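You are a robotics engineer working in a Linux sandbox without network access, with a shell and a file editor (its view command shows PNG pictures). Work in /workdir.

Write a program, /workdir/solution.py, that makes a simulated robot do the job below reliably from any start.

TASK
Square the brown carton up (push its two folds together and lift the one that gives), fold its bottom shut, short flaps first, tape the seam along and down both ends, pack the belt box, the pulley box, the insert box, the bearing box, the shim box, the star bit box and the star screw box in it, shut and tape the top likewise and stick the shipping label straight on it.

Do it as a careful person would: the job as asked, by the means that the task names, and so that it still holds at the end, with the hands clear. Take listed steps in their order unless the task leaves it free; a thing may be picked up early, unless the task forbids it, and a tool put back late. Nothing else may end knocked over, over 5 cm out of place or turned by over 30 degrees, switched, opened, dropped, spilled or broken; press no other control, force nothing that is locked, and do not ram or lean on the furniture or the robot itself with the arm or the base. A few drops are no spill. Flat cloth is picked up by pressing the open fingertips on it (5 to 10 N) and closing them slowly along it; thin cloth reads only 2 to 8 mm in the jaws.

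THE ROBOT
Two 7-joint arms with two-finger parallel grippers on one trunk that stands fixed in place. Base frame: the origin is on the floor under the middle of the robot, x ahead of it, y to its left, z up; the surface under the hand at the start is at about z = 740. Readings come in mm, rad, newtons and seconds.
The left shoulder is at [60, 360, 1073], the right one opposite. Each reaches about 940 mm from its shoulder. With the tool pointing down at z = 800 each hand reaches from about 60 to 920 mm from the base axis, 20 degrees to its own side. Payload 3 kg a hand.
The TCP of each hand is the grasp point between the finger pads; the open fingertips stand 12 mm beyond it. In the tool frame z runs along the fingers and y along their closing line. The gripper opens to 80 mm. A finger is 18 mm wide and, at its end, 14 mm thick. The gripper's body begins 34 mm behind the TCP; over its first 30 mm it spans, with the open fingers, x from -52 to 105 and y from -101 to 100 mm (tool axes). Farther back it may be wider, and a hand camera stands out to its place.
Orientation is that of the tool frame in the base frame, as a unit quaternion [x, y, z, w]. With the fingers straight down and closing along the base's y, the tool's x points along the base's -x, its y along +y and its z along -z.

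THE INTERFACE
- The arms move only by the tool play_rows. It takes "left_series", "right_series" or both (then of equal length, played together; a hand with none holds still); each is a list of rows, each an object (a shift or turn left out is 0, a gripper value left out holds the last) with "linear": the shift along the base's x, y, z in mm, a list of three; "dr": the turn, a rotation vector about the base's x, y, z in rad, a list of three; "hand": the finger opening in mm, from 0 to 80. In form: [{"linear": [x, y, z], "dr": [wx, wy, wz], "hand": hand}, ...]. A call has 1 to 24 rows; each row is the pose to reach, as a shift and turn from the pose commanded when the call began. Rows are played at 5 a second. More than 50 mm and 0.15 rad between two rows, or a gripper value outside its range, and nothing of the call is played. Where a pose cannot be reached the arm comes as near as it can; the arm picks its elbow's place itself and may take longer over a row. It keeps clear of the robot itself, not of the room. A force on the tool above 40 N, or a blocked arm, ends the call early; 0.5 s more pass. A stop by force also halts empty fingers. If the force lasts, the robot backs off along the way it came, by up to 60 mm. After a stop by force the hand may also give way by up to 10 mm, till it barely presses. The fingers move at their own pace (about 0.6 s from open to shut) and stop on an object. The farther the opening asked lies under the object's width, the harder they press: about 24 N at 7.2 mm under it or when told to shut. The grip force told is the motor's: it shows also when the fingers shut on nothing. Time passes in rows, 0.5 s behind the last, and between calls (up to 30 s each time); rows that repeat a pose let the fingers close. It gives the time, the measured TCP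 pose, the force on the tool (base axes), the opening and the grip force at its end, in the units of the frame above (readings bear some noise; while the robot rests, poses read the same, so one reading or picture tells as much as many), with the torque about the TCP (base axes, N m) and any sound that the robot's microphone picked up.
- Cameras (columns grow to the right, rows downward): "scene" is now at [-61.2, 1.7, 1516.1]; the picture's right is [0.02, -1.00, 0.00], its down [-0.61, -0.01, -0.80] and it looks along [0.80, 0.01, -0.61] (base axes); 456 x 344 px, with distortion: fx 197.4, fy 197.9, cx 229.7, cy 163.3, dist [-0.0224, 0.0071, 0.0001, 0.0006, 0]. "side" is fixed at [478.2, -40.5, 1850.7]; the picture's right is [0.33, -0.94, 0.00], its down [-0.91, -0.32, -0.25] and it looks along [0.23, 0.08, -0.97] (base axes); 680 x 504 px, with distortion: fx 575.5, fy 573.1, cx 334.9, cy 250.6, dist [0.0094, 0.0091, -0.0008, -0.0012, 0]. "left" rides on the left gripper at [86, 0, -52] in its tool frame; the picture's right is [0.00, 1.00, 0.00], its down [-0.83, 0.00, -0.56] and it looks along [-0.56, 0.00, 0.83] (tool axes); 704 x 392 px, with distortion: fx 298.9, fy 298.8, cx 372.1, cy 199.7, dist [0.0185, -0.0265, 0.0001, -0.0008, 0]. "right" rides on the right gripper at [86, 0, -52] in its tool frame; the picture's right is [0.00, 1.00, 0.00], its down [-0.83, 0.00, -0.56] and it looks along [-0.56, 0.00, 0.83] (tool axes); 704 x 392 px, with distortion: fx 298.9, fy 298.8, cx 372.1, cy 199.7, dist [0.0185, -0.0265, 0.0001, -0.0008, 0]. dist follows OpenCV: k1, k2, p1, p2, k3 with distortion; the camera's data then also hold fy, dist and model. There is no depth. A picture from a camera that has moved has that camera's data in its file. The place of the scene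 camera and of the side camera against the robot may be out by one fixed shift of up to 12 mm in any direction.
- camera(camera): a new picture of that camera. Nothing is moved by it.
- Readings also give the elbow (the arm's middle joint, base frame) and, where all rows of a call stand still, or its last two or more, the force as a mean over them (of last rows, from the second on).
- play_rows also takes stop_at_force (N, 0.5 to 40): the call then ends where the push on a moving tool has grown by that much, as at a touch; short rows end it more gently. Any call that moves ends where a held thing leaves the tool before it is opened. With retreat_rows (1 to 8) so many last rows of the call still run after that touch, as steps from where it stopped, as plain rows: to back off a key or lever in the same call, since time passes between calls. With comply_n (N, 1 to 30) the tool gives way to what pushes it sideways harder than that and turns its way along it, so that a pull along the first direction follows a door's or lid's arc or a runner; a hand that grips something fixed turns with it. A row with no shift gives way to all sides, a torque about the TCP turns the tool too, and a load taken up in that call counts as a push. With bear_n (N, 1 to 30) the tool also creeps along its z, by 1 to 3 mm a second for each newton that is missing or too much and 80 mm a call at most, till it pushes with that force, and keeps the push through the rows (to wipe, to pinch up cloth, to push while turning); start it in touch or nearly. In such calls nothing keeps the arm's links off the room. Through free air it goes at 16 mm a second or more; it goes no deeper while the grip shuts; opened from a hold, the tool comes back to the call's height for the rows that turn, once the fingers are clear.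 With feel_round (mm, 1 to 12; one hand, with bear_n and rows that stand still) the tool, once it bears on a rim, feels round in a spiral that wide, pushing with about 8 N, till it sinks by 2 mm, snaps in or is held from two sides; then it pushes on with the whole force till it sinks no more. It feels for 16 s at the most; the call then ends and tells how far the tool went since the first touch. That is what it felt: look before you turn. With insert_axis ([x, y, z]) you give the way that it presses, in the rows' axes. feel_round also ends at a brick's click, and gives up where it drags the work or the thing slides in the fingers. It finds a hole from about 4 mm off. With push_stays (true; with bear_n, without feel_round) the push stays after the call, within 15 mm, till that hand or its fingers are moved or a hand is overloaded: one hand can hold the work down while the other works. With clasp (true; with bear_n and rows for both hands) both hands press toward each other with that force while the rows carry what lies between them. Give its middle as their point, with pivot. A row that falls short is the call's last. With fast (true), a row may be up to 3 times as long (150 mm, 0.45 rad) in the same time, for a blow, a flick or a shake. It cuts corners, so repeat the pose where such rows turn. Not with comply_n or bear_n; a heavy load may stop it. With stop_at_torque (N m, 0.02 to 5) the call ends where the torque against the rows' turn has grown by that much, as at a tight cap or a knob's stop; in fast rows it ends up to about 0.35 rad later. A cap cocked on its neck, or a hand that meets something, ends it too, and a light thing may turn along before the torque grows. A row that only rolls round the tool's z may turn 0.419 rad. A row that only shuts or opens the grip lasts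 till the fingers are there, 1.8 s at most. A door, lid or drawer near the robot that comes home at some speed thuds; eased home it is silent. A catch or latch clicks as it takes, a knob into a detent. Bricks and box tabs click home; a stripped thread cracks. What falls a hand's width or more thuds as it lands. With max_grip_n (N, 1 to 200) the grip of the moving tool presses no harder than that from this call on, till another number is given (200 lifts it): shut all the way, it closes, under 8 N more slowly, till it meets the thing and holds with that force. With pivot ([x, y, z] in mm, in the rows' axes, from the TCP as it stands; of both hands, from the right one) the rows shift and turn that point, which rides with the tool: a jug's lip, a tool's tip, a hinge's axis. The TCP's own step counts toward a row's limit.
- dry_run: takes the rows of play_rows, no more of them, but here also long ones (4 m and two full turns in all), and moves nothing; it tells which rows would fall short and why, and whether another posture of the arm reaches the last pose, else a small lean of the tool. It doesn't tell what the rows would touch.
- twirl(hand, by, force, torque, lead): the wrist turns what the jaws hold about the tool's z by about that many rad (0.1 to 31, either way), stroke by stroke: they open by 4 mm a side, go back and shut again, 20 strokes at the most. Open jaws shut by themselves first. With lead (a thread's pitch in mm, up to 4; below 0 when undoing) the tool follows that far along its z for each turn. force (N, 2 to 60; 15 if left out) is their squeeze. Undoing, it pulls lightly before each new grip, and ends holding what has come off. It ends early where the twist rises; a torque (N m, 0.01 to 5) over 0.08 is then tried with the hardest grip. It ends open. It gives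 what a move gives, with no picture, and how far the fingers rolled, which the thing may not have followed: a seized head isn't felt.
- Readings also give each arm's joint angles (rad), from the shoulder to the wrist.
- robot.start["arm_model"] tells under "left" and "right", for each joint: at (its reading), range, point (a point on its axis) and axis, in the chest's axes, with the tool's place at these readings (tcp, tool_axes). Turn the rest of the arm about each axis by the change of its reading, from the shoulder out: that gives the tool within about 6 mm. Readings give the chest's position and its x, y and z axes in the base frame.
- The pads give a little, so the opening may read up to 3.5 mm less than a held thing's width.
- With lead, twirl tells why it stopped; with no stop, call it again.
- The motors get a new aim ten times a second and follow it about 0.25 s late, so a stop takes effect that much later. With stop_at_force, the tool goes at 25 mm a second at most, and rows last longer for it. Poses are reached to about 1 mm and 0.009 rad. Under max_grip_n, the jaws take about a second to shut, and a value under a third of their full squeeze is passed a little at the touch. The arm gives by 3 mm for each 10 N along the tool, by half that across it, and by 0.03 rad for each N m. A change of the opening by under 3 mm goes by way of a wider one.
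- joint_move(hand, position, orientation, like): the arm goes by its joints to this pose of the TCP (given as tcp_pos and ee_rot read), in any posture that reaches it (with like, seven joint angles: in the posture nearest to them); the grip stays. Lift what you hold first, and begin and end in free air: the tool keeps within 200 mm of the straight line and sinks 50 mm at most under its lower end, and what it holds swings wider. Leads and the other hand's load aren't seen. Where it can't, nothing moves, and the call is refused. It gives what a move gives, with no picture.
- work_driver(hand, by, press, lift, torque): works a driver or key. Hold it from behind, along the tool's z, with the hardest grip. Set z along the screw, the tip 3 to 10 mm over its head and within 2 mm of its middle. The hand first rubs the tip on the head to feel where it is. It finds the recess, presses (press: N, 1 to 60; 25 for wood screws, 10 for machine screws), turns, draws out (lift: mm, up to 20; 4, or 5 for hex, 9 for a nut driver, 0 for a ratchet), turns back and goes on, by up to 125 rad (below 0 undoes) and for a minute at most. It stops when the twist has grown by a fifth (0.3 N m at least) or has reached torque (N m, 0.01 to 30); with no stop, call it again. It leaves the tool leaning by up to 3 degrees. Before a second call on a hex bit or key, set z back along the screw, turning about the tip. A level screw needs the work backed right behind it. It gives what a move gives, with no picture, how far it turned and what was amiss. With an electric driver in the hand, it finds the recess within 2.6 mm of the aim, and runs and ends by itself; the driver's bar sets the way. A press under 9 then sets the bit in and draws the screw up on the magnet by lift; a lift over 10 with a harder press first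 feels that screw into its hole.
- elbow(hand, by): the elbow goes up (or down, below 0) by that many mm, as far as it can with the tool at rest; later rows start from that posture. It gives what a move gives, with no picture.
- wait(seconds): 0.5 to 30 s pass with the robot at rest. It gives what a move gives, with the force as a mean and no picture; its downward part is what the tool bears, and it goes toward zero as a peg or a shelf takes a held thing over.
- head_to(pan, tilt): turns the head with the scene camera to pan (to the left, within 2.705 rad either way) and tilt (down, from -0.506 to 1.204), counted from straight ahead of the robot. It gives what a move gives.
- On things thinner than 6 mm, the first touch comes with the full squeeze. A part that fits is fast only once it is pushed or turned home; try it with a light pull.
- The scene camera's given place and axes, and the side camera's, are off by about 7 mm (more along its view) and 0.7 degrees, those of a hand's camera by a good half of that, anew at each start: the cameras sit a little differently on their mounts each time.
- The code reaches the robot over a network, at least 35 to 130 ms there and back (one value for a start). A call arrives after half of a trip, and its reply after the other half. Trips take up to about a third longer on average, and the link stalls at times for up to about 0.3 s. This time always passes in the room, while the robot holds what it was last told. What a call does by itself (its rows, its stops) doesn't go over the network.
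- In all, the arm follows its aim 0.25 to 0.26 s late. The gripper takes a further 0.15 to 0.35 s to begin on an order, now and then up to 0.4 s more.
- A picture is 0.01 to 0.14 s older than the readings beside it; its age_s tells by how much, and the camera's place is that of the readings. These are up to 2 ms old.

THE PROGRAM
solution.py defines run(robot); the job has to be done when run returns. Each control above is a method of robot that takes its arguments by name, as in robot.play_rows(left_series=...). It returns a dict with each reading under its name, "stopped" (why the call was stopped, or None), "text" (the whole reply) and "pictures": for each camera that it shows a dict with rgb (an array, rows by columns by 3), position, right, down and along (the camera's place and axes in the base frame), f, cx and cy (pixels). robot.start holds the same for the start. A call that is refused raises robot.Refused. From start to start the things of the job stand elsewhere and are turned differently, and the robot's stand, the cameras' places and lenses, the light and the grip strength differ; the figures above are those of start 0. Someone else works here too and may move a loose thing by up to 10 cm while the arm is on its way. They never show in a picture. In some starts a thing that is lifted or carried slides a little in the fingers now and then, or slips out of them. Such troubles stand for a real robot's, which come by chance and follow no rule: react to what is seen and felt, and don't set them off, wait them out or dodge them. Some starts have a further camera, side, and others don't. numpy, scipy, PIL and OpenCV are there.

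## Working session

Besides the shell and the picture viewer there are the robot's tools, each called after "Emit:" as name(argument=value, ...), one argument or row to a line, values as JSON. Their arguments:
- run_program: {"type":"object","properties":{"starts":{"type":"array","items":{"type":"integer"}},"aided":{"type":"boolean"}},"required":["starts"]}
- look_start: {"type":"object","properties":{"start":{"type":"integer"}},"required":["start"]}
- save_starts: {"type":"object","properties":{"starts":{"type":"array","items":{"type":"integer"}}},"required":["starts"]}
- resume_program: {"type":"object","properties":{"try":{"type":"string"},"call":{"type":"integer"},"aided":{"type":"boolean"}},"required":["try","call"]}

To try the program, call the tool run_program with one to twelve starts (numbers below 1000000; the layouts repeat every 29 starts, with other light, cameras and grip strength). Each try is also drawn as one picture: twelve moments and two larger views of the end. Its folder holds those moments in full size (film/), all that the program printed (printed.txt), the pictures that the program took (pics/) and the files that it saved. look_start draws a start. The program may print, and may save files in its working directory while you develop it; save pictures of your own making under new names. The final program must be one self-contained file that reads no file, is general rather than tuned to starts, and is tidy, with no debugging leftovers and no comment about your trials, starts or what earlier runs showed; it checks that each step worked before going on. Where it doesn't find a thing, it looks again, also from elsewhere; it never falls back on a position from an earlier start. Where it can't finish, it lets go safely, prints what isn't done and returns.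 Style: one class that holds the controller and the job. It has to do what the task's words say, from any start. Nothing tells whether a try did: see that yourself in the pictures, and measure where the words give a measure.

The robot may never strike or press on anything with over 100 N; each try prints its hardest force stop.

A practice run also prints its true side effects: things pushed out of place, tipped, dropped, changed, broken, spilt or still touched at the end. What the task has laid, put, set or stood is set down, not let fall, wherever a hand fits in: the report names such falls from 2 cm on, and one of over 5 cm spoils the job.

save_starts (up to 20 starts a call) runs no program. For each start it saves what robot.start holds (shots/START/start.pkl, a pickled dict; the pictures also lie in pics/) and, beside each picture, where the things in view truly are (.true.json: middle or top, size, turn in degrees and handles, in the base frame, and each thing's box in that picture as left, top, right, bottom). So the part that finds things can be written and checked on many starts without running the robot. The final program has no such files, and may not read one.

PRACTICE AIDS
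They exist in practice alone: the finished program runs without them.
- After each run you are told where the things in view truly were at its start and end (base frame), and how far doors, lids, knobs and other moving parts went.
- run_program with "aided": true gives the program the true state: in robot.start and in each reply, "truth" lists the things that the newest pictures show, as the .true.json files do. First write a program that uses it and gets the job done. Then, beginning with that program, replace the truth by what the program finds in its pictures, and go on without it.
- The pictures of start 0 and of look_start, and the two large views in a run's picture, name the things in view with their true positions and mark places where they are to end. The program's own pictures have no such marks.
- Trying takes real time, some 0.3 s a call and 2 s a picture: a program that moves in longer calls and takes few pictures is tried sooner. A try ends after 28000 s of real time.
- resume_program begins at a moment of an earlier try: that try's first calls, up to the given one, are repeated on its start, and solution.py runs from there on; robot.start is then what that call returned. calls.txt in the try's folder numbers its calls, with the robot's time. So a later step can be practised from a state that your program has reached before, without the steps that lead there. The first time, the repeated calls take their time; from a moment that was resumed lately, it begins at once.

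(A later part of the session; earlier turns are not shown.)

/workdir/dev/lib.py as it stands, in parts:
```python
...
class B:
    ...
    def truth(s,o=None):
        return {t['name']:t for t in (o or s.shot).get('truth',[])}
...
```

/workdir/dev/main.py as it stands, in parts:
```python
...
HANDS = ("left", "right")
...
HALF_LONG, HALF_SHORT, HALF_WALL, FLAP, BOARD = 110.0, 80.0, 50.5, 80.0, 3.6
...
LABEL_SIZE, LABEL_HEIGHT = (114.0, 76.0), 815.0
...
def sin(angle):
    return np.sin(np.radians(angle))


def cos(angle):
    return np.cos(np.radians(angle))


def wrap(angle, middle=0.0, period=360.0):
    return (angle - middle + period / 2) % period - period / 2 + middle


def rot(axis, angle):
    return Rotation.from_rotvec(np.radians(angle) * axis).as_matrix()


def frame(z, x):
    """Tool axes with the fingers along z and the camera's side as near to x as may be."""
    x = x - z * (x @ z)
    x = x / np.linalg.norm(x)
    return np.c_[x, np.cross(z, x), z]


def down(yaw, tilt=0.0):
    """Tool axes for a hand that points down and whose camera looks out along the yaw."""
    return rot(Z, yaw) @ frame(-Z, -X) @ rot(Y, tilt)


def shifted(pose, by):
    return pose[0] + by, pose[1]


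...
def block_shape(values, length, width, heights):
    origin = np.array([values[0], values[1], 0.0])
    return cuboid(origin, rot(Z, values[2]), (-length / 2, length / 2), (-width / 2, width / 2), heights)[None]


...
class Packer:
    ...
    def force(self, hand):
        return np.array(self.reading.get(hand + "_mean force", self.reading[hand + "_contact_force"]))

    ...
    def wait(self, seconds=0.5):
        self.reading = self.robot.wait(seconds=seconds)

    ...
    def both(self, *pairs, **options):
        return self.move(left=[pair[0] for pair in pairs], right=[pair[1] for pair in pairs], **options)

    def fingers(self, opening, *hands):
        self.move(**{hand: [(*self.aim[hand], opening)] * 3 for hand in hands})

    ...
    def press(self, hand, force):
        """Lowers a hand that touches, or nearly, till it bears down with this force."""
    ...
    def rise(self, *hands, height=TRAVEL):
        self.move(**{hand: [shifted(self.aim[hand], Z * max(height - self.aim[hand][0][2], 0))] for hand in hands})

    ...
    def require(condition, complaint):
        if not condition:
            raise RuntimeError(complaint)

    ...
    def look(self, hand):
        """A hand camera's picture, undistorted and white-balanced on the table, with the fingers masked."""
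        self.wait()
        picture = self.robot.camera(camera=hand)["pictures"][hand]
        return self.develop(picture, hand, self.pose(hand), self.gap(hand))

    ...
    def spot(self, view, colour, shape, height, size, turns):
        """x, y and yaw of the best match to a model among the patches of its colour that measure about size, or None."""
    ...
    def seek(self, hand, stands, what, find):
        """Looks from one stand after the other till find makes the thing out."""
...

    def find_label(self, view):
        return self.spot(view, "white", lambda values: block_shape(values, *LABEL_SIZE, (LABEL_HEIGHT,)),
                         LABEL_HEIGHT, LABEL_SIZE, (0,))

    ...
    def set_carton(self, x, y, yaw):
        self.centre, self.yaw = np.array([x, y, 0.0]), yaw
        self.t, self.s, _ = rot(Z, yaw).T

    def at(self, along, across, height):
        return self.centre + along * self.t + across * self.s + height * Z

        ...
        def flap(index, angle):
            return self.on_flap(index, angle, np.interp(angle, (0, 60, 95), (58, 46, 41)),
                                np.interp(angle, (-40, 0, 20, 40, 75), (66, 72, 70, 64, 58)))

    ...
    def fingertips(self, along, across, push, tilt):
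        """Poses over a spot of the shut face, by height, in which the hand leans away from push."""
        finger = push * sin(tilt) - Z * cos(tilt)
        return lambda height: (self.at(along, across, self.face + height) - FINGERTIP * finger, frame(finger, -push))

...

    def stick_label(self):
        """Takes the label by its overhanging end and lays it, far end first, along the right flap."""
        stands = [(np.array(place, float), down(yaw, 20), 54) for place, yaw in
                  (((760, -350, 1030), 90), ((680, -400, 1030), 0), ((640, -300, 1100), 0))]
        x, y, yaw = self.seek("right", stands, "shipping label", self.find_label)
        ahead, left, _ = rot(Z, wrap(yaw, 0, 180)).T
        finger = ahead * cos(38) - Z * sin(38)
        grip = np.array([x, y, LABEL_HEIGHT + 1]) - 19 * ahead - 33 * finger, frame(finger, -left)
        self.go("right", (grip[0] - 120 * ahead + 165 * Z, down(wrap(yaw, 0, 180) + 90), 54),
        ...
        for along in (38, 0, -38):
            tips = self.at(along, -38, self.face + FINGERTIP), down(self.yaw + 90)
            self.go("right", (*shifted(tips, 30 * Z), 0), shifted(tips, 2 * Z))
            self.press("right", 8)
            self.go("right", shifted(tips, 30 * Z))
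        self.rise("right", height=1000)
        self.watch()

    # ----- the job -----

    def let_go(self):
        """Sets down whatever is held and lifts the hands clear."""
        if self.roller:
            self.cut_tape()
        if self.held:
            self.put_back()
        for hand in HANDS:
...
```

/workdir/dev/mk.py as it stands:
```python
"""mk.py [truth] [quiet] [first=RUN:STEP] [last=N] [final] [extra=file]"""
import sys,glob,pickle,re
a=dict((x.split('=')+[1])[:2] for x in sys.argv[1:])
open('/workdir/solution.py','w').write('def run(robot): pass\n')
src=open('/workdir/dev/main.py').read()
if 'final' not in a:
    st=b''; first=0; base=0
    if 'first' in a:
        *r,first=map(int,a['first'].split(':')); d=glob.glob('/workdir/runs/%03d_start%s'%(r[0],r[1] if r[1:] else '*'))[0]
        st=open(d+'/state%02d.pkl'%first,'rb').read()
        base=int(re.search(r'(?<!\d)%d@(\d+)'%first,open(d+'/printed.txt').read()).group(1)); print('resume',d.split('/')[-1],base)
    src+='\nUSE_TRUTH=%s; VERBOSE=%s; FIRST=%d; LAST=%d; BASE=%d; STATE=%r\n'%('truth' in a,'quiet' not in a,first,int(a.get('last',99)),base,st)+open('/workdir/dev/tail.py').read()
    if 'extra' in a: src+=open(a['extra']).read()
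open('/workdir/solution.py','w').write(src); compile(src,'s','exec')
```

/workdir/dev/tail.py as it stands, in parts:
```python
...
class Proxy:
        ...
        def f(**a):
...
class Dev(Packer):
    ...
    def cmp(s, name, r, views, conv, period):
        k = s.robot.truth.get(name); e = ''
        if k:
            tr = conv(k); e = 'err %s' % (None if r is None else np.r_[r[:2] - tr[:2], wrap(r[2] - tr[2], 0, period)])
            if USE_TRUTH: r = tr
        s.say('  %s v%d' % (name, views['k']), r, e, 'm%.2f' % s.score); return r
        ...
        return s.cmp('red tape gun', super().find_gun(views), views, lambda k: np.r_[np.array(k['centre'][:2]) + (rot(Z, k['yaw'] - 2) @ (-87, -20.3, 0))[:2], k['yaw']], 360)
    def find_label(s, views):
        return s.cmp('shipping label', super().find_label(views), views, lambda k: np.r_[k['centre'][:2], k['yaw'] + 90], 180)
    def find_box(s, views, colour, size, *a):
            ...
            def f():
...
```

Emit:
run_program(
  starts=[1,5,3,0,4],
  aided=true,
)

```text
start 1: the program crashed; ended at 26 s after 13 calls; force stops 1, the hardest at 46 N; side effects: pk label is still touched; pk belt is still touched; picture: runs/085_start1/film.png
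truly, at the start (base frame, mm): brown carton middle [668.0, 97.0, 742.0], turned -91.0 degrees; belt box middle [726.0, 313.0, 754.0], turned -77.0 degrees; brown carton inside top [623.0, 98.0, 823.0], turned -91.0 degrees; pulley box middle [816.0, 326.0, 755.0], turned -87.0 degrees; insert box middle [619.0, 280.0, 751.0], turned -105.0 degrees; bearing box middle [601.0, 445.0, 754.0], turned -100.0 degrees; shim box middle [912.0, 330.0, 750.0], turned -75.0 degrees; star bit box middle [831.0, 425.0, 750.0], turned -91.0 degrees; star screw box middle [720.0, 464.0, 751.0], turned -80.0 degrees; shipping label middle [852.0, -417.0, 815.0], turned -106.0 degrees; brown carton back bottom flap middle [575.0, -62.0, 751.0], turned to 0.0 degrees (shut 90.0, open 0.0); brown carton back wall middle [666.0, -63.0, 751.0], turned to 178.0 degrees (shut 90.0, open 0.0); brown carton back top flap middle [758.0, -63.0, 751.0], turned to 0.0 degrees (shut 90.0, open 0.0); red tape gun middle [744.0, -241.0, 769.0], turned 2.0 degrees; brown carton front bottom flap middle [576.0, 98.0, 742.0], turned to 0.0 degrees (shut 90.0, open 0.0); brown carton left bottom flap middle [581.0, 128.0, 748.0], turned to 0.0 degrees (shut 90.0, open 0.0)
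truly, at the end (base frame, mm): brown carton middle [668.0, 97.0, 742.0], turned -91.0 degrees; belt box middle [723.0, 296.0, 754.0], turned -77.0 degrees; brown carton inside top [623.0, 98.0, 823.0], turned -91.0 degrees; pulley box middle [816.0, 326.0, 755.0], turned -87.0 degrees; insert box middle [619.0, 280.0, 751.0], turned -105.0 degrees; bearing box middle [601.0, 445.0, 754.0], turned -100.0 degrees; shim box middle [912.0, 330.0, 750.0], turned -75.0 degrees; star bit box middle [831.0, 425.0, 750.0], turned -91.0 degrees; star screw box middle [720.0, 464.0, 751.0], turned -80.0 degrees; shipping label middle [678.0, 39.0, 833.0], turned -100.0 degrees; brown carton left top flap middle [755.0, 127.0, 748.0], turned to 0.0 degrees (shut 90.0, open 0.0); brown carton left wall middle [668.0, 127.0, 748.0], turned to 2.0 degrees (shut 90.0, open 0.0); brown carton front top flap middle [759.0, 96.0, 742.0], turned to 0.0 degrees (shut 90.0, open 0.0); brown carton left bottom flap middle [581.0, 128.0, 748.0], turned to 0.0 degrees (shut 90.0, open 0.0); brown carton front bottom flap middle [576.0, 98.0, 742.0], turned to 0.0 degrees (shut 90.0, open 0.0); brown carton back wall middle [666.0, -63.0, 751.0], turned to 178.0 degrees (shut 90.0, open 0.0)
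truly, parts that move: brown carton back bottom flap turns from 90 (shut) to 0 (open) degrees: 0 at the start, 0 to 0 on the way, 0 at the end; brown carton back wall turns from 90 (shut) to 0 (open) degrees: 178 at the start, 178 to 178 on the way, 178 at the end; brown carton back top flap turns from 90 (shut) to 0 (open) degrees: 0 at the start, 0 to 0 on the way, 0 at the end; brown carton front bottom flap turns from 90 (shut) to 0 (open) degrees: 0 at the start, 0 to 0 on the way, 0 at the end; brown carton left bottom flap turns from 90 (shut) to 0 (open) degrees: 0 at the start, 0 to 0 on the way, 0 at the end; brown carton left wall turns from 90 (shut) to 0 (open) degrees: 2 at the start, 2 to 2 on the way, 2 at the end; brown carton right top flap turns from 90 (shut) to 0 (open) degrees: -0 at the start, -0 to -0 on the way, -0 at the end; brown carton right wall turns from 90 (shut) to 0 (open) degrees: 2 at the start, 2 to 2 on the way, 2 at the end
A
grip ([273.0, -453.0, 88.0], 36) F [1.9 5.1] g 0.5 41.6
lift ([214.0, -446.0, 128.0], 50) F [ 0.3 -0.1] g 0.5 42.2
  #13 run:1232 ['stopped in row 5 (left hand): the force on the tool passed its limit at 46 N (the readings are from after the stop); the commanded pose is now the measured one']
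Traceback (most recent call last):
  File "solution.py", line 1232, in run
    self.go("left", side(8), step=5)
    ~~~~~~~^^^^^^^^^^^^^^^^^^^^^^^^^
  File "solution.py", line 253, in go
    return self.move(**{hand: goals}, **options)
           ~~~~~~~~~^^^^^^^^^^^^^^^^^^^^^^^^^^^^
  File "solution.py", line 229, in move
    if self.play({hand: rows[hand][first:first + 24] for hand in rows}, touch):
       ~~~~~~~~~^^^^^^^^^^^^^^^^^^^^^^^^^^^^^^^^^^^^^^^^^^^^^^^^^^^^^^^^^^^^^^
  File "solution.py", line 247, in play
    raise RuntimeError(stopped)
RuntimeError: stopped in row 5 (left hand): the force on the tool passed its limit at 46 N (the readings are from after the stop); the commanded pose is now the measured one

start 5: the program crashed; ended at 28 s after 13 calls; force stops 1, the hardest at 46 N; side effects: pk label is still touched; pk pulley is still touched; picture: runs/085_start5/film.png
truly, at the start (base frame, mm): brown carton middle [725.0, 130.0, 742.0], turned -90.0 degrees; belt box middle [710.0, 320.0, 754.0], turned -92.0 degrees; brown carton inside top [680.0, 130.0, 823.0], turned -90.0 degrees; pulley box middle [800.0, 310.0, 755.0], turned -86.0 degrees; insert box middle [625.0, 315.0, 751.0], turned -87.0 degrees; bearing box middle [640.0, 415.0, 754.0], turned -95.0 degrees; shim box middle [885.0, 340.0, 750.0], turned -88.0 degrees; star bit box middle [805.0, 415.0, 750.0], turned -94.0 degrees; star screw box middle [725.0, 420.0, 751.0], turned -84.0 degrees; shipping label middle [845.0, -380.0, 815.0], turned -90.0 degrees; brown carton back bottom flap middle [634.0, -30.0, 751.0], turned to 0.0 degrees (shut 90.0, open 0.0); brown carton back wall middle [725.0, -30.0, 751.0], turned to 178.0 degrees (shut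 90.0, open 0.0); brown carton front bottom flap middle [634.0, 130.0, 742.0], turned to 0.0 degrees (shut 90.0, open 0.0); brown carton left bottom flap middle [638.0, 160.0, 748.0], turned to 0.0 degrees (shut 90.0, open 0.0); brown carton left wall middle [725.0, 160.0, 748.0], turned to 2.0 degrees (shut 90.0, open 0.0); red tape gun middle [744.0, -241.0, 769.0], turned 2.0 degrees
truly, at the end (base frame, mm): brown carton middle [725.0, 130.0, 742.0], turned -90.0 degrees; belt box middle [710.0, 320.0, 754.0], turned -92.0 degrees; brown carton inside top [680.0, 130.0, 823.0], turned -90.0 degrees; pulley box middle [798.0, 286.0, 755.0], turned -86.0 degrees; insert box middle [625.0, 315.0, 751.0], turned -87.0 degrees; bearing box middle [640.0, 415.0, 754.0], turned -95.0 degrees; shim box middle [885.0, 340.0, 750.0], turned -88.0 degrees; star bit box middle [805.0, 415.0, 750.0], turned -94.0 degrees; star screw box middle [725.0, 420.0, 751.0], turned -84.0 degrees; shipping label middle [731.0, 65.0, 837.0], turned -100.0 degrees; brown carton left top flap middle [812.0, 160.0, 748.0], turned to 0.0 degrees (shut 90.0, open 0.0); brown carton left wall middle [725.0, 160.0, 748.0], turned to 2.0 degrees (shut 90.0, open 0.0); brown carton front top flap middle [816.0, 130.0, 742.0], turned to 0.0 degrees (shut 90.0, open 0.0); brown carton left bottom flap middle [638.0, 160.0, 748.0], turned to 0.0 degrees (shut 90.0, open 0.0); brown carton front bottom flap middle [634.0, 130.0, 742.0], turned to 0.0 degrees (shut 90.0, open 0.0); brown carton back wall middle [725.0, -30.0, 751.0], turned to 178.0 degrees (shut 90.0, open 0.0)
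truly, parts that move: brown carton back bottom flap turns from 90 (shut) to 0 (open) degrees: 0 at the start, 0 to 0 on the way, 0 at the end; brown carton back wall turns from 90 (shut) to 0 (open) degrees: 178 at the start, 178 to 178 on the way, 178 at the end; brown carton front bottom flap turns from 90 (shut) to 0 (open) degrees: 0 at the start, 0 to 0 on the way, 0 at the end; brown carton left bottom flap turns from 90 (shut) to 0 (open) degrees: 0 at the start, 0 to 0 on the way, 0 at the end; brown carton left wall turns from 90 (shut) to 0 (open) degrees: 2 at the start, 2 to 2 on the way, 2 at the end; brown carton left top flap turns from 90 (shut) to 0 (open) degrees: 0 at the start, 0 to 0 on the way, 0 at the end; brown carton back top flap turns from 90 (shut) to 0 (open) degrees: 0 at the start, 0 to 0 on the way, 0 at the end; brown carton right wall turns from 90 (shut) to 0 (open) degrees: 2 at the start, 2 to 2 on the way, 2 at the end
B
grip ([216.0, -457.0, 77.0], 1) F [3.7 5.2] g 0.1 42.9
lift ([151.0, -471.0, 128.0], 49) F [-0.3 -0.1] g 0.1 43.1
  #13 run:1232 ['stopped in row 4 (left hand): the force on the tool passed its limit at 46 N (the readings are from after the stop); the commanded pose is now the measured one']
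Traceback (most recent call last):
  File "solution.py", line 1232, in run
    self.go("left", side(8), step=5)
    ~~~~~~~^^^^^^^^^^^^^^^^^^^^^^^^^
  File "solution.py", line 253, in go
    return self.move(**{hand: goals}, **options)
           ~~~~~~~~~^^^^^^^^^^^^^^^^^^^^^^^^^^^^
  File "solution.py", line 229, in move
    if self.play({hand: rows[hand][first:first + 24] for hand in rows}, touch):
       ~~~~~~~~~^^^^^^^^^^^^^^^^^^^^^^^^^^^^^^^^^^^^^^^^^^^^^^^^^^^^^^^^^^^^^^
  File "solution.py", line 247, in play
    raise RuntimeError(stopped)
RuntimeError: stopped in row 4 (left hand): the force on the tool passed its limit at 46 N (the readings are from after the stop); the commanded pose is now the measured one

start 3: the program crashed; ended at 31 s after 14 calls; force stops 1, the hardest at 46 N; side effects: pk label is still touched; pk belt is still touched; picture: runs/085_start3/film.png
truly, at the start (base frame, mm): brown carton middle [653.0, 141.0, 742.0], turned -78.0 degrees; belt box middle [735.0, 332.0, 754.0], turned -92.0 degrees; brown carton inside top [610.0, 132.0, 823.0], turned -78.0 degrees; pulley box middle [810.0, 327.0, 755.0], turned -100.0 degrees; insert box middle [637.0, 314.0, 751.0], turned -99.0 degrees; bearing box middle [648.0, 459.0, 754.0], turned -97.0 degrees; shim box middle [885.0, 427.0, 750.0], turned -105.0 degrees; star bit box middle [804.0, 414.0, 750.0], turned -122.0 degrees; star screw box middle [737.0, 419.0, 751.0], turned -96.0 degrees; shipping label middle [757.0, -399.0, 815.0], turned -118.0 degrees; brown carton back bottom flap middle [596.0, -34.0, 751.0], turned to 0.0 degrees (shut 90.0, open 0.0); brown carton back wall middle [686.0, -15.0, 751.0], turned to 178.0 degrees (shut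 90.0, open 0.0); brown carton front bottom flap middle [564.0, 123.0, 742.0], turned to 0.0 degrees (shut 90.0, open 0.0); brown carton back top flap middle [775.0, 3.0, 751.0], turned to 0.0 degrees (shut 90.0, open 0.0); brown carton left bottom flap middle [561.0, 153.0, 748.0], turned to 0.0 degrees (shut 90.0, open 0.0); brown carton left wall middle [647.0, 171.0, 748.0], turned to 2.0 degrees (shut 90.0, open 0.0)
truly, at the end (base frame, mm): brown carton middle [653.0, 139.0, 742.0], turned -79.0 degrees; belt box middle [733.0, 311.0, 754.0], turned -91.0 degrees; brown carton inside top [610.0, 130.0, 823.0], turned -79.0 degrees; pulley box middle [810.0, 327.0, 755.0], turned -100.0 degrees; insert box middle [637.0, 314.0, 751.0], turned -99.0 degrees; bearing box middle [648.0, 459.0, 754.0], turned -97.0 degrees; shim box middle [885.0, 427.0, 750.0], turned -105.0 degrees; star bit box middle [804.0, 414.0, 750.0], turned -122.0 degrees; star screw box middle [737.0, 419.0, 751.0], turned -96.0 degrees; shipping label middle [654.0, 80.0, 839.0], turned -101.0 degrees; brown carton left top flap middle [733.0, 185.0, 748.0], turned to 0.0 degrees (shut 90.0, open 0.0); brown carton front top flap middle [743.0, 157.0, 742.0], turned to 0.0 degrees (shut 90.0, open 0.0); brown carton left wall middle [647.0, 168.0, 748.0], turned to 2.0 degrees (shut 90.0, open 0.0); brown carton front bottom flap middle [564.0, 121.0, 742.0], turned to 0.0 degrees (shut 90.0, open 0.0); brown carton left bottom flap middle [562.0, 151.0, 748.0], turned to 0.0 degrees (shut 90.0, open 0.0); brown carton back bottom flap middle [595.0, -36.0, 751.0], turned to 0.0 degrees (shut 90.0, open 0.0)
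truly, parts that move: brown carton back bottom flap turns from 90 (shut) to 0 (open) degrees: 0 at the start, 0 to 0 on the way, 0 at the end; brown carton back wall turns from 90 (shut) to 0 (open) degrees: 178 at the start, 178 to 178 on the way, 178 at the end; brown carton front bottom flap turns from 90 (shut) to 0 (open) degrees: 0 at the start, 0 to 0 on the way, 0 at the end; brown carton back top flap turns from 90 (shut) to 0 (open) degrees: 0 at the start, 0 to 0 on the way, 0 at the end; brown carton left bottom flap turns from 90 (shut) to 0 (open) degrees: 0 at the start, 0 to 0 on the way, 0 at the end; brown carton left wall turns from 90 (shut) to 0 (open) degrees: 2 at the start, 2 to 2 on the way, 2 at the end; brown carton left top flap turns from 90 (shut) to 0 (open) degrees: 0 at the start, 0 to 0 on the way, 0 at the end; brown carton right bottom flap turns from 90 (shut) to 0 (open) degrees: -0 at the start, -0 to -0 on the way, -0 at the end
C
grip ([197.0, -493.0, 78.0], 1) F [-1.2  0.1] g 0.5 43.4
lift ([135.0, -474.0, 133.0], 50) F [ 0.2 -0.1] g 0.5 43.1
  #14 run:1232 ['stopped in row 4 (left hand): the force on the tool passed its limit at 46 N (the readings are from after the stop); the commanded pose is now the measured one']
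Traceback (most recent call last):
  File "solution.py", line 1232, in run
    self.go("left", side(8), step=5)
    ~~~~~~~^^^^^^^^^^^^^^^^^^^^^^^^^
  File "solution.py", line 253, in go
    return self.move(**{hand: goals}, **options)
           ~~~~~~~~~^^^^^^^^^^^^^^^^^^^^^^^^^^^^
  File "solution.py", line 229, in move
    if self.play({hand: rows[hand][first:first + 24] for hand in rows}, touch):
       ~~~~~~~~~^^^^^^^^^^^^^^^^^^^^^^^^^^^^^^^^^^^^^^^^^^^^^^^^^^^^^^^^^^^^^^
  File "solution.py", line 247, in play
    raise RuntimeError(stopped)
RuntimeError: stopped in row 4 (left hand): the force on the tool passed its limit at 46 N (the readings are from after the stop); the commanded pose is now the measured one

start 0: the program ran to its end; ended at 73 s after 54 calls; force stops 0; side effects: none; picture: runs/085_start0/film.png
truly, at the start (base frame, mm): brown carton middle [679.0, 139.0, 742.0], turned -76.0 degrees; belt box middle [710.0, 320.0, 754.0], turned -92.0 degrees; brown carton inside top [635.0, 128.0, 823.0], turned -76.0 degrees; pulley box middle [809.0, 323.0, 755.0], turned -88.0 degrees; insert box middle [632.0, 320.0, 751.0], turned -75.0 degrees; bearing box middle [608.0, 424.0, 754.0], turned -93.0 degrees; shim box middle [876.0, 266.0, 750.0], turned -94.0 degrees; star bit box middle [792.0, 470.0, 750.0], turned -62.0 degrees; star screw box middle [713.0, 413.0, 751.0], turned -67.0 degrees; shipping label middle [810.0, -419.0, 815.0], turned -85.0 degrees; brown carton back bottom flap middle [629.0, -38.0, 751.0], turned to 0.0 degrees (shut 90.0, open 0.0); brown carton back wall middle [718.0, -16.0, 751.0], turned to 178.0 degrees (shut 90.0, open 0.0); brown carton left bottom flap middle [586.0,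 147.0, 748.0], turned to 0.0 degrees (shut 90.0, open 0.0); brown carton front bottom flap middle [590.0, 117.0, 742.0], turned to 0.0 degrees (shut 90.0, open 0.0); brown carton left wall middle [671.0, 169.0, 748.0], turned to 2.0 degrees (shut 90.0, open 0.0); red tape gun middle [744.0, -241.0, 769.0], turned 2.0 degrees
truly, at the end (base frame, mm): brown carton middle [679.0, 139.0, 742.0], turned -76.0 degrees; belt box middle [706.0, 319.0, 754.0], turned -96.0 degrees; brown carton inside top [635.0, 128.0, 823.0], turned -76.0 degrees; pulley box middle [809.0, 323.0, 755.0], turned -88.0 degrees; insert box middle [632.0, 320.0, 751.0], turned -75.0 degrees; bearing box middle [608.0, 424.0, 754.0], turned -93.0 degrees; shim box middle [876.0, 266.0, 750.0], turned -94.0 degrees; star bit box middle [792.0, 470.0, 750.0], turned -62.0 degrees; star screw box middle [713.0, 413.0, 751.0], turned -67.0 degrees; shipping label middle [810.0, -419.0, 815.0], turned -85.0 degrees; brown carton left top flap middle [756.0, 190.0, 748.0], turned to 0.0 degrees (shut 90.0, open 0.0); brown carton left wall middle [671.0, 169.0, 748.0], turned to 2.0 degrees (shut 90.0, open 0.0); brown carton front top flap middle [767.0, 162.0, 742.0], turned to 0.0 degrees (shut 90.0, open 0.0); brown carton front bottom flap middle [590.0, 117.0, 742.0], turned to 0.0 degrees (shut 90.0, open 0.0); brown carton left bottom flap middle [586.0, 147.0, 748.0], turned to 0.0 degrees (shut 90.0, open 0.0); brown carton back bottom flap middle [629.0, -38.0, 751.0], turned to 0.0 degrees (shut 90.0, open 0.0)
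truly, parts that move: brown carton back bottom flap turns from 90 (shut) to 0 (open) degrees: 0 at the start, 0 to 0 on the way, 0 at the end; brown carton back wall turns from 90 (shut) to 0 (open) degrees: 178 at the start, 178 to 178 on the way, 178 at the end; brown carton left bottom flap turns from 90 (shut) to 0 (open) degrees: 0 at the start, 0 to 0 on the way, 0 at the end; brown carton front bottom flap turns from 90 (shut) to 0 (open) degrees: 0 at the start, 0 to 0 on the way, 0 at the end; brown carton left wall turns from 90 (shut) to 0 (open) degrees: 2 at the start, 2 to 2 on the way, 2 at the end; brown carton left top flap turns from 90 (shut) to 0 (open) degrees: 0 at the start, 0 to 0 on the way, 0 at the end; brown carton front top flap turns from 90 (shut) to 0 (open) degrees: 0 at the start, 0 to 0 on the way, 0 at the end
D
grip ([234.0, -502.0, 75.0], 0) F [-0.1  0.1] g 2.2 0.1
lift ([222.0, -505.0, 66.0], 0) F [-0.  0.] g 2.1 0.1
laid ([222.0, -505.0, 66.0], 0) F [0. 0.] g 2.1 0.2
open ([222.0, -505.0, 66.0], 0) F [ 0.  -0.1] g 15.9 0.1
off ([222.0, -505.0, 66.0], 0) F [ 0.1 -0.1] g 15.9 
off ([222.0, -505.0, 66.0], 0) F [-0.2  0.1] g 15.9 
off ([222.0, -505.0, 66.0], 0) F [0.1 0.1] g 15.9 
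off ([222.0, -505.0, 66.0], 0) F [-0.1  0.1] g 15.9 0.1
off ([222.0, -505.0, 66.0], 0) F [-0.1  0.1] g 15.9 
off ([222.0, -505.0, 66.0], 0) F [-0.1 -0.1] g 15.9 
off ([222.0, -505.0, 66.0], 0) F [-0.2 -0. ] g 15.9 
off ([222.0, -505.0, 66.0], 0) F [-0.2 -0.1] g 15.9 
end ([222.0, -505.0, 66.0], 0) F [-0.  -0.2] g 15.9 0.1

start 4: the program crashed; ended at 28 s after 13 calls; force stops 1, the hardest at 40 N; side effects: pk label is still touched; pk pulley is still touched; picture: runs/085_start4/film.png
truly, at the start (base frame, mm): brown carton middle [711.0, 90.0, 742.0], turned -84.0 degrees; belt box middle [681.0, 300.0, 754.0], turned -77.0 degrees; brown carton inside top [667.0, 86.0, 823.0], turned -84.0 degrees; pulley box middle [803.0, 265.0, 755.0], turned -97.0 degrees; insert box middle [587.0, 284.0, 751.0], turned -77.0 degrees; bearing box middle [647.0, 447.0, 754.0], turned -102.0 degrees; shim box middle [878.0, 337.0, 750.0], turned -116.0 degrees; star bit box middle [851.0, 443.0, 750.0], turned -126.0 degrees; star screw box middle [714.0, 464.0, 751.0], turned -103.0 degrees; shipping label middle [724.0, -432.0, 815.0], turned -100.0 degrees; brown carton back bottom flap middle [636.0, -78.0, 751.0], turned to 0.0 degrees (shut 90.0, open 0.0); brown carton back wall middle [727.0, -69.0, 751.0], turned to 178.0 degrees (shut 90.0, open 0.0); red tape gun middle [744.0, -241.0, 769.0], turned 2.0 degrees; brown carton front bottom flap middle [620.0, 81.0, 742.0], turned to 0.0 degrees (shut 90.0, open 0.0); brown carton back top flap middle [818.0, -60.0, 751.0], turned to 0.0 degrees (shut 90.0, open 0.0); brown carton left bottom flap middle [621.0, 111.0, 748.0], turned to 0.0 degrees (shut 90.0, open 0.0)
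truly, at the end (base frame, mm): brown carton middle [711.0, 90.0, 742.0], turned -84.0 degrees; belt box middle [681.0, 300.0, 754.0], turned -77.0 degrees; brown carton inside top [667.0, 86.0, 823.0], turned -84.0 degrees; pulley box middle [802.0, 263.0, 755.0], turned -97.0 degrees; insert box middle [587.0, 284.0, 751.0], turned -77.0 degrees; bearing box middle [647.0, 447.0, 754.0], turned -102.0 degrees; shim box middle [878.0, 337.0, 750.0], turned -116.0 degrees; star bit box middle [851.0, 443.0, 750.0], turned -126.0 degrees; star screw box middle [714.0, 464.0, 751.0], turned -103.0 degrees; shipping label middle [720.0, 29.0, 833.0], turned -100.0 degrees; brown carton left top flap middle [795.0, 128.0, 748.0], turned to 0.0 degrees (shut 90.0, open 0.0); brown carton left wall middle [708.0, 120.0, 748.0], turned to 2.0 degrees (shut 90.0, open 0.0); brown carton front top flap middle [802.0, 99.0, 742.0], turned to 0.0 degrees (shut 90.0, open 0.0); brown carton front bottom flap middle [620.0, 81.0, 742.0], turned to 0.0 degrees (shut 90.0, open 0.0); brown carton left bottom flap middle [621.0, 111.0, 748.0], turned to 0.0 degrees (shut 90.0, open 0.0); brown carton back wall middle [727.0, -69.0, 751.0], turned to 178.0 degrees (shut 90.0, open 0.0)
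truly, parts that move: brown carton back bottom flap turns from 90 (shut) to 0 (open) degrees: 0 at the start, 0 to 0 on the way, 0 at the end; brown carton back wall turns from 90 (shut) to 0 (open) degrees: 178 at the start, 178 to 178 on the way, 178 at the end; brown carton front bottom flap turns from 90 (shut) to 0 (open) degrees: 0 at the start, 0 to 0 on the way, 0 at the end; brown carton back top flap turns from 90 (shut) to 0 (open) degrees: 0 at the start, 0 to 0 on the way, 0 at the end; brown carton left bottom flap turns from 90 (shut) to 0 (open) degrees: 0 at the start, 0 to 0 on the way, 0 at the end; brown carton left wall turns from 90 (shut) to 0 (open) degrees: 2 at the start, 2 to 2 on the way, 2 at the end; brown carton right bottom flap turns from 90 (shut) to 0 (open) degrees: -0 at the start, -0 to -0 on the way, -0 at the end; brown carton right wall turns from 90 (shut) to 0 (open) degrees: 2 at the start, 2 to 2 on the way, 2 at the end
E
grip ([107.0, -490.0, 87.0], 36) F [3.7 4.7] g 0.1 33.0
lift ([47.0, -490.0, 128.0], 49) F [ 0.1 -0.2] g 0.1 33.5
  #13 run:1231 ['stopped in row 12 (left hand): the force on the tool passed its limit at 40 N (the readings are from after the stop); the commanded pose is now the measured one']
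Traceback (most recent call last):
  File "solution.py", line 1231, in run
    self.go("left", (*shifted(side(120), 150 * self.s), 60), side(33))
    ~~~~~~~^^^^^^^^^^^^^^^^^^^^^^^^^^^^^^^^^^^^^^^^^^^^^^^^^^^^^^^^^^^
  File "solution.py", line 253, in go
    return self.move(**{hand: goals}, **options)
           ~~~~~~~~~^^^^^^^^^^^^^^^^^^^^^^^^^^^^
  File "solution.py", line 229, in move
    if self.play({hand: rows[hand][first:first + 24] for hand in rows}, touch):
       ~~~~~~~~~^^^^^^^^^^^^^^^^^^^^^^^^^^^^^^^^^^^^^^^^^^^^^^^^^^^^^^^^^^^^^^
  File "solution.py", line 247, in play
    raise RuntimeError(stopped)
RuntimeError: stopped in row 12 (left hand): the force on the tool passed its limit at 40 N (the readings are from after the stop); the commanded pose is now the measured one
```

```bash
cd /workdir; ls runs | tail -6
```

```text
084_start1
085_start0
085_start1
085_start3
085_start4
085_start5
```

```bash
cd /workdir; python3 - <<'E'
s=open('dev/main.py').read()
a=s.index("    def stick_label(self):"); b=s.index("    # ----- the job -----")
new='''    def take_label(self):
        """Pinches the end of the label that overhangs its feeder and draws it off."""
        stands = [(np.array(place, float), down(yaw, 20), 54) for place, yaw in
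                  (((760, -350, 1030), 90), ((680, -400, 1030), 0), ((640, -300, 1100), 0))]
        x, y, yaw = self.seek("right", stands, "shipping label", lambda view: self.find_label(view, LABEL_HEIGHT))
        ahead, left, _ = rot(Z, wrap(yaw, 0, 180)).T
        finger = ahead * cos(38) - Z * sin(38)
        grip = np.array([x, y, LABEL_HEIGHT + 1]) - 19 * ahead - 33 * finger, frame(finger, -left)
        self.go("right", (grip[0] - 120 * ahead + 165 * Z, down(wrap(yaw, 0, 180) + 90), 54),
                shifted(grip, 65 * Z - 80 * ahead), shifted(grip, -40 * ahead))
        self.go("right", grip, step=8)
        self.fingers(0, "right")
        self.go("right", shifted(grip, 85 * Z - 50 * ahead), step=8)
        self.go("right", (np.array([660.0, -250, 1000]), grip[1]))

    def press_label(self, along, across):
        """Sets the shut fingertips of the left hand down on the label."""
        tips = self.fingertips(along, across, -self.t * cos(30) - self.s * sin(30), 15)
        self.go("left", (*tips(40), 0), tips(15))
        self.require(self.go("left", tips(-12), step=3, touch=3), "no carton under the label")
        self.press("left", 12)

    def lay_label(self):
        """Lays the label along the right flap. The left hand pins its far end while the right one peels off its glue."""
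        finger = self.t * cos(30) - Z * sin(30)

        def laying(height):
            return self.at(15 - np.sqrt(76 ** 2 - height ** 2), -38, self.face + height) - 33 * finger, frame(finger, -self.s)

        self.go("right", laying(54), step=25)
        self.go("right", *[laying(height) for height in (45, 35, 25, 15)], step=4)
        self.go("left", (self.at(70, 60, self.face + 150), down(self.yaw - 150, -15), 0))
        self.press_label(-2, -38)
        self.fingers(16, "right")
        self.go("right", shifted(self.aim["right"], -45 * self.t + 10 * Z), step=3)
        self.go("right", shifted(self.aim["right"], -20 * self.t - 100 * self.s + 80 * Z), (np.array([600.0, -300, 1000]), down(60)))
        self.go("left", shifted(self.aim["left"], 40 * Z))

    def label_on_carton(self):
        """Place and turn of the label in the carton's axes, or None."""
        for view in self.watch():
            place = self.find_label(view, self.face)
            if place is not None:
                along, across, _ = (np.r_[place[:2], 0] - self.centre) @ rot(Z, self.yaw)
                if abs(along) < HALF_LONG and abs(across) < HALF_SHORT:
                    return along, across, wrap(place[2] - self.yaw, 0, 180)
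        return None

    def stick_label(self):
        place = self.label_on_carton() if self.attempt else None
        if place is None:
            self.take_label()
            self.lay_label()
            place = -42, -38, 0
        for along in (38, 0, -38):
            self.press_label(place[0] + along, place[1])
            self.go("left", shifted(self.aim["left"], 30 * Z))
        self.rise("left", height=1000)
        place = self.label_on_carton()
        self.require(place and abs(place[2]) < 8, "the label does not lie straight on the carton")

'''
s=s[:a]+new+s[b:]
s=s.replace('''    def find_label(self, view):
        return self.spot(view, "white", lambda values: block_shape(values, *LABEL_SIZE, (LABEL_HEIGHT,)),
                         LABEL_HEIGHT, LABEL_SIZE, (0,))''','''    def find_label(self, view, height):
        return self.spot(view, "white", lambda values: block_shape(values, *LABEL_SIZE, (height,)), height, LABEL_SIZE, (0,))''')
s=s.replace('''        self.go("right", laying(54), step=25)
''','''        self.go("right", shifted(laying(54), 50 * Z), laying(54), step=25)
''')
open('dev/main.py','w').write(s)
t=open('dev/tail.py').read()
t=t.replace("def find_label(s, views):\n        return s.cmp('shipping label', super().find_label(views)","def find_label(s, views, h):\n        return s.cmp('shipping label', super().find_label(views, h)")
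open('dev/tail.py','w').write(t)
E
cat > dev/x4.py <<'E'

from PIL import Image
class Lab(Dev):
    ims=[]; on=False
    def shot(s,tag):
        s.wait(0.6); f=s.force('right'); g=s.force('left'); im=s.robot.camera(camera='right')['pictures']['right']['rgb']
        s.ims.append(im[40:,130:610])
        k=s.robot.truth.get('shipping label'); R=rot(Z,s.yaw)
        print(tag,k and (np.round((np.array(k['centre'])-s.at(0,0,s.face))@R).tolist(),k.get('tilt'),k['yaw']),'F',(f@R)[[0,2]],'L',g@R)
    def go(s,hand,*g,**o):
        if hand=='right' and o.get('step')==3:
            a=s.aim['right']; s.shot('open')
            for i in range(1,7): super().go(hand,(a[0]+(g[0][0]-a[0])*i/6,a[1]),**o); s.shot('off')
            return
        r=super().go(hand,*g,**o)
        if hand=='right' and o.get('step')==4: s.shot('laid')
        return r
    def press_label(s,*a):
        super().press_label(*a); s.shot('pin')
    def watch(s):
        s.both([(s.at(0, 155 * side, s.face + 225), down(s.yaw - 90 * side), 80) for side in (1, -1)])
        return [s.look(hand) for hand in HANDS]
def run(robot):
    s = Lab(Proxy(robot)); s.stage=17
    T={t['name']:t for t in robot.start['truth']}
    k=T['brown carton']; s.set_carton(652,k['centre'][1]-150+38,-10); s.face=752
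    s.rise(*HANDS,height=1040)
    s.both([(np.array([640.,170,1040]),down(-100)),(np.array([640.,-250,1040]),down(80))])
    try: s.stick_label(); print(s.label_on_carton())
    except Exception as e: print(repr(e))
    ims=s.ims+[s.ims[0]*0]*(-len(s.ims)%4)
    Image.fromarray(np.vstack([np.hstack(ims[i:i+4]) for i in range(0,len(ims),4)]).astype('uint8')).save('m.png')
E
python3 dev/mk.py extra=dev/x4.py
```

```text
(no output)
```

Emit:
run_program(
  starts=[1],
  aided=true,
)

```text
start 1: the program ran to its end; ended at 96 s after 86 calls; force stops 0; side effects: none; picture: runs/086_start1/film.png
truly, at the start (base frame, mm): brown carton middle [668.0, 97.0, 742.0], turned -91.0 degrees; belt box middle [726.0, 313.0, 754.0], turned -77.0 degrees; brown carton inside top [623.0, 98.0, 823.0], turned -91.0 degrees; pulley box middle [816.0, 326.0, 755.0], turned -87.0 degrees; insert box middle [619.0, 280.0, 751.0], turned -105.0 degrees; bearing box middle [601.0, 445.0, 754.0], turned -100.0 degrees; shim box middle [912.0, 330.0, 750.0], turned -75.0 degrees; star bit box middle [831.0, 425.0, 750.0], turned -91.0 degrees; star screw box middle [720.0, 464.0, 751.0], turned -80.0 degrees; shipping label middle [852.0, -417.0, 815.0], turned -106.0 degrees; brown carton back bottom flap middle [575.0, -62.0, 751.0], turned to 0.0 degrees (shut 90.0, open 0.0); brown carton back wall middle [666.0, -63.0, 751.0], turned to 178.0 degrees (shut 90.0, open 0.0); brown carton back top flap middle [758.0, -63.0, 751.0], turned to 0.0 degrees (shut 90.0, open 0.0); red tape gun middle [744.0, -241.0, 769.0], turned 2.0 degrees; brown carton front bottom flap middle [576.0, 98.0, 742.0], turned to 0.0 degrees (shut 90.0, open 0.0); brown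 carton left bottom flap middle [581.0, 128.0, 748.0], turned to 0.0 degrees (shut 90.0, open 0.0)
truly, at the end (base frame, mm): brown carton middle [668.0, 99.0, 742.0], turned -91.0 degrees; belt box middle [726.0, 313.0, 754.0], turned -77.0 degrees; brown carton inside top [623.0, 99.0, 823.0], turned -91.0 degrees; pulley box middle [816.0, 326.0, 755.0], turned -87.0 degrees; insert box middle [619.0, 280.0, 751.0], turned -105.0 degrees; bearing box middle [601.0, 445.0, 754.0], turned -100.0 degrees; shim box middle [912.0, 330.0, 750.0], turned -75.0 degrees; star bit box middle [831.0, 425.0, 750.0], turned -91.0 degrees; star screw box middle [720.0, 464.0, 751.0], turned -80.0 degrees; shipping label middle [611.0, -51.0, 753.0], turned -102.0 degrees; brown carton left wall middle [668.0, 129.0, 748.0], turned to 2.0 degrees (shut 90.0, open 0.0); brown carton left top flap middle [756.0, 128.0, 748.0], turned to 0.0 degrees (shut 90.0, open 0.0); brown carton right wall middle [665.0, -91.0, 745.0], turned to 2.0 degrees (shut 90.0, open 0.0); brown carton right bottom flap middle [578.0, -90.0, 745.0], turned to -0.0 degrees (shut 90.0, open 0.0); brown carton left bottom flap middle [581.0, 130.0, 748.0], turned to 0.0 degrees (shut 90.0, open 0.0); brown carton front top flap middle [759.0, 97.0, 742.0], turned to -0.0 degrees (shut 90.0, open 0.0)
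truly, parts that move: brown carton back bottom flap turns from 90 (shut) to 0 (open) degrees: 0 at the start, 0 to 0.4 on the way, 0.4 at the end; brown carton back wall turns from 90 (shut) to 0 (open) degrees: 178 at the start, 178 to 178 on the way, 178 at the end; brown carton back top flap turns from 90 (shut) to 0 (open) degrees: 0 at the start, 0 to 0 on the way, 0 at the end; brown carton front bottom flap turns from 90 (shut) to 0 (open) degrees: 0 at the start, 0 to 0 on the way, 0 at the end; brown carton left bottom flap turns from 90 (shut) to 0 (open) degrees: 0 at the start, 0 to 0 on the way, 0 at the end; brown carton left wall turns from 90 (shut) to 0 (open) degrees: 2 at the start, 2 to 2 on the way, 2 at the end; brown carton left top flap turns from 90 (shut) to 0 (open) degrees: 0 at the start, 0 to 0 on the way, 0 at the end; brown carton front top flap turns from 90 (shut) to 0 (open) degrees: 0 at the start, 0 to 0 on the way, -0 at the end
  shipping label v1 [ 854.6 -411.8  163.8] err [ 2.6  5.2 -0.2] m0.93
laid ([-32.0, -44.0, 15.0], 12, -102.0) F [ 0.1 -0.3] L [-0.   0.1 -0.2]
pin ([-32.0, -44.0, 15.0], 15, -102.0) F [ 1.8 -0.7] L [-4.2  0.6 11.8]
open ([-33.0, -45.0, 10.0], 12, -102.0) F [-0.   0.2] L [-3.9  0.3 11.2]
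off ([-34.0, -45.0, 4.0], 10, -102.0) F [-0.  -0.1] L [-3.6 -0.3 11.3]
off ([-34.0, -45.0, 4.0], 10, -102.0) F [-0.1 -0.1] L [-3.1 -0.1 11.3]
off ([-34.0, -45.0, 3.0], 9, -102.0) F [ 0.2 -0.1] L [-3.2 -0.1 11.3]
off ([-34.0, -45.0, 2.0], 7, -102.0) F [-0.1 -0. ] L [-3.  -0.3 11.1]
off ([-34.0, -45.0, 1.0], 5, -102.0) F [ 0.2 -0.1] L [-3.2 -0.  11.3]
off ([-34.0, -45.0, 1.0], 4, -102.0) F [-0.1 -0.1] L [-2.9  0.  11.4]
pin ([-34.0, -44.0, 0.0], 2, -102.0) F [ 0.  -0.1] L [-4.6 -0.1 12.3]
pin ([-34.0, -44.0, 0.0], 2, -102.0) F [-0.1 -0.2] L [-4.4  0.6 12.5]
pin ([-34.0, -44.0, 0.0], 2, -102.0) F [ 0.2 -0.3] L [-3.9  1.8 10.9]
  shipping label v2 [610.8 -48.3 167.2] err [-0.2  2.7 -0.8] m1.00
  shipping label v4 [610.7 -48.4 167. ] err [-0.3  2.6 -1. ] m1.00
(np.float64(-34.87691629403055), np.float64(-40.08058021079621), np.float64(-2.9751087211952836))
```

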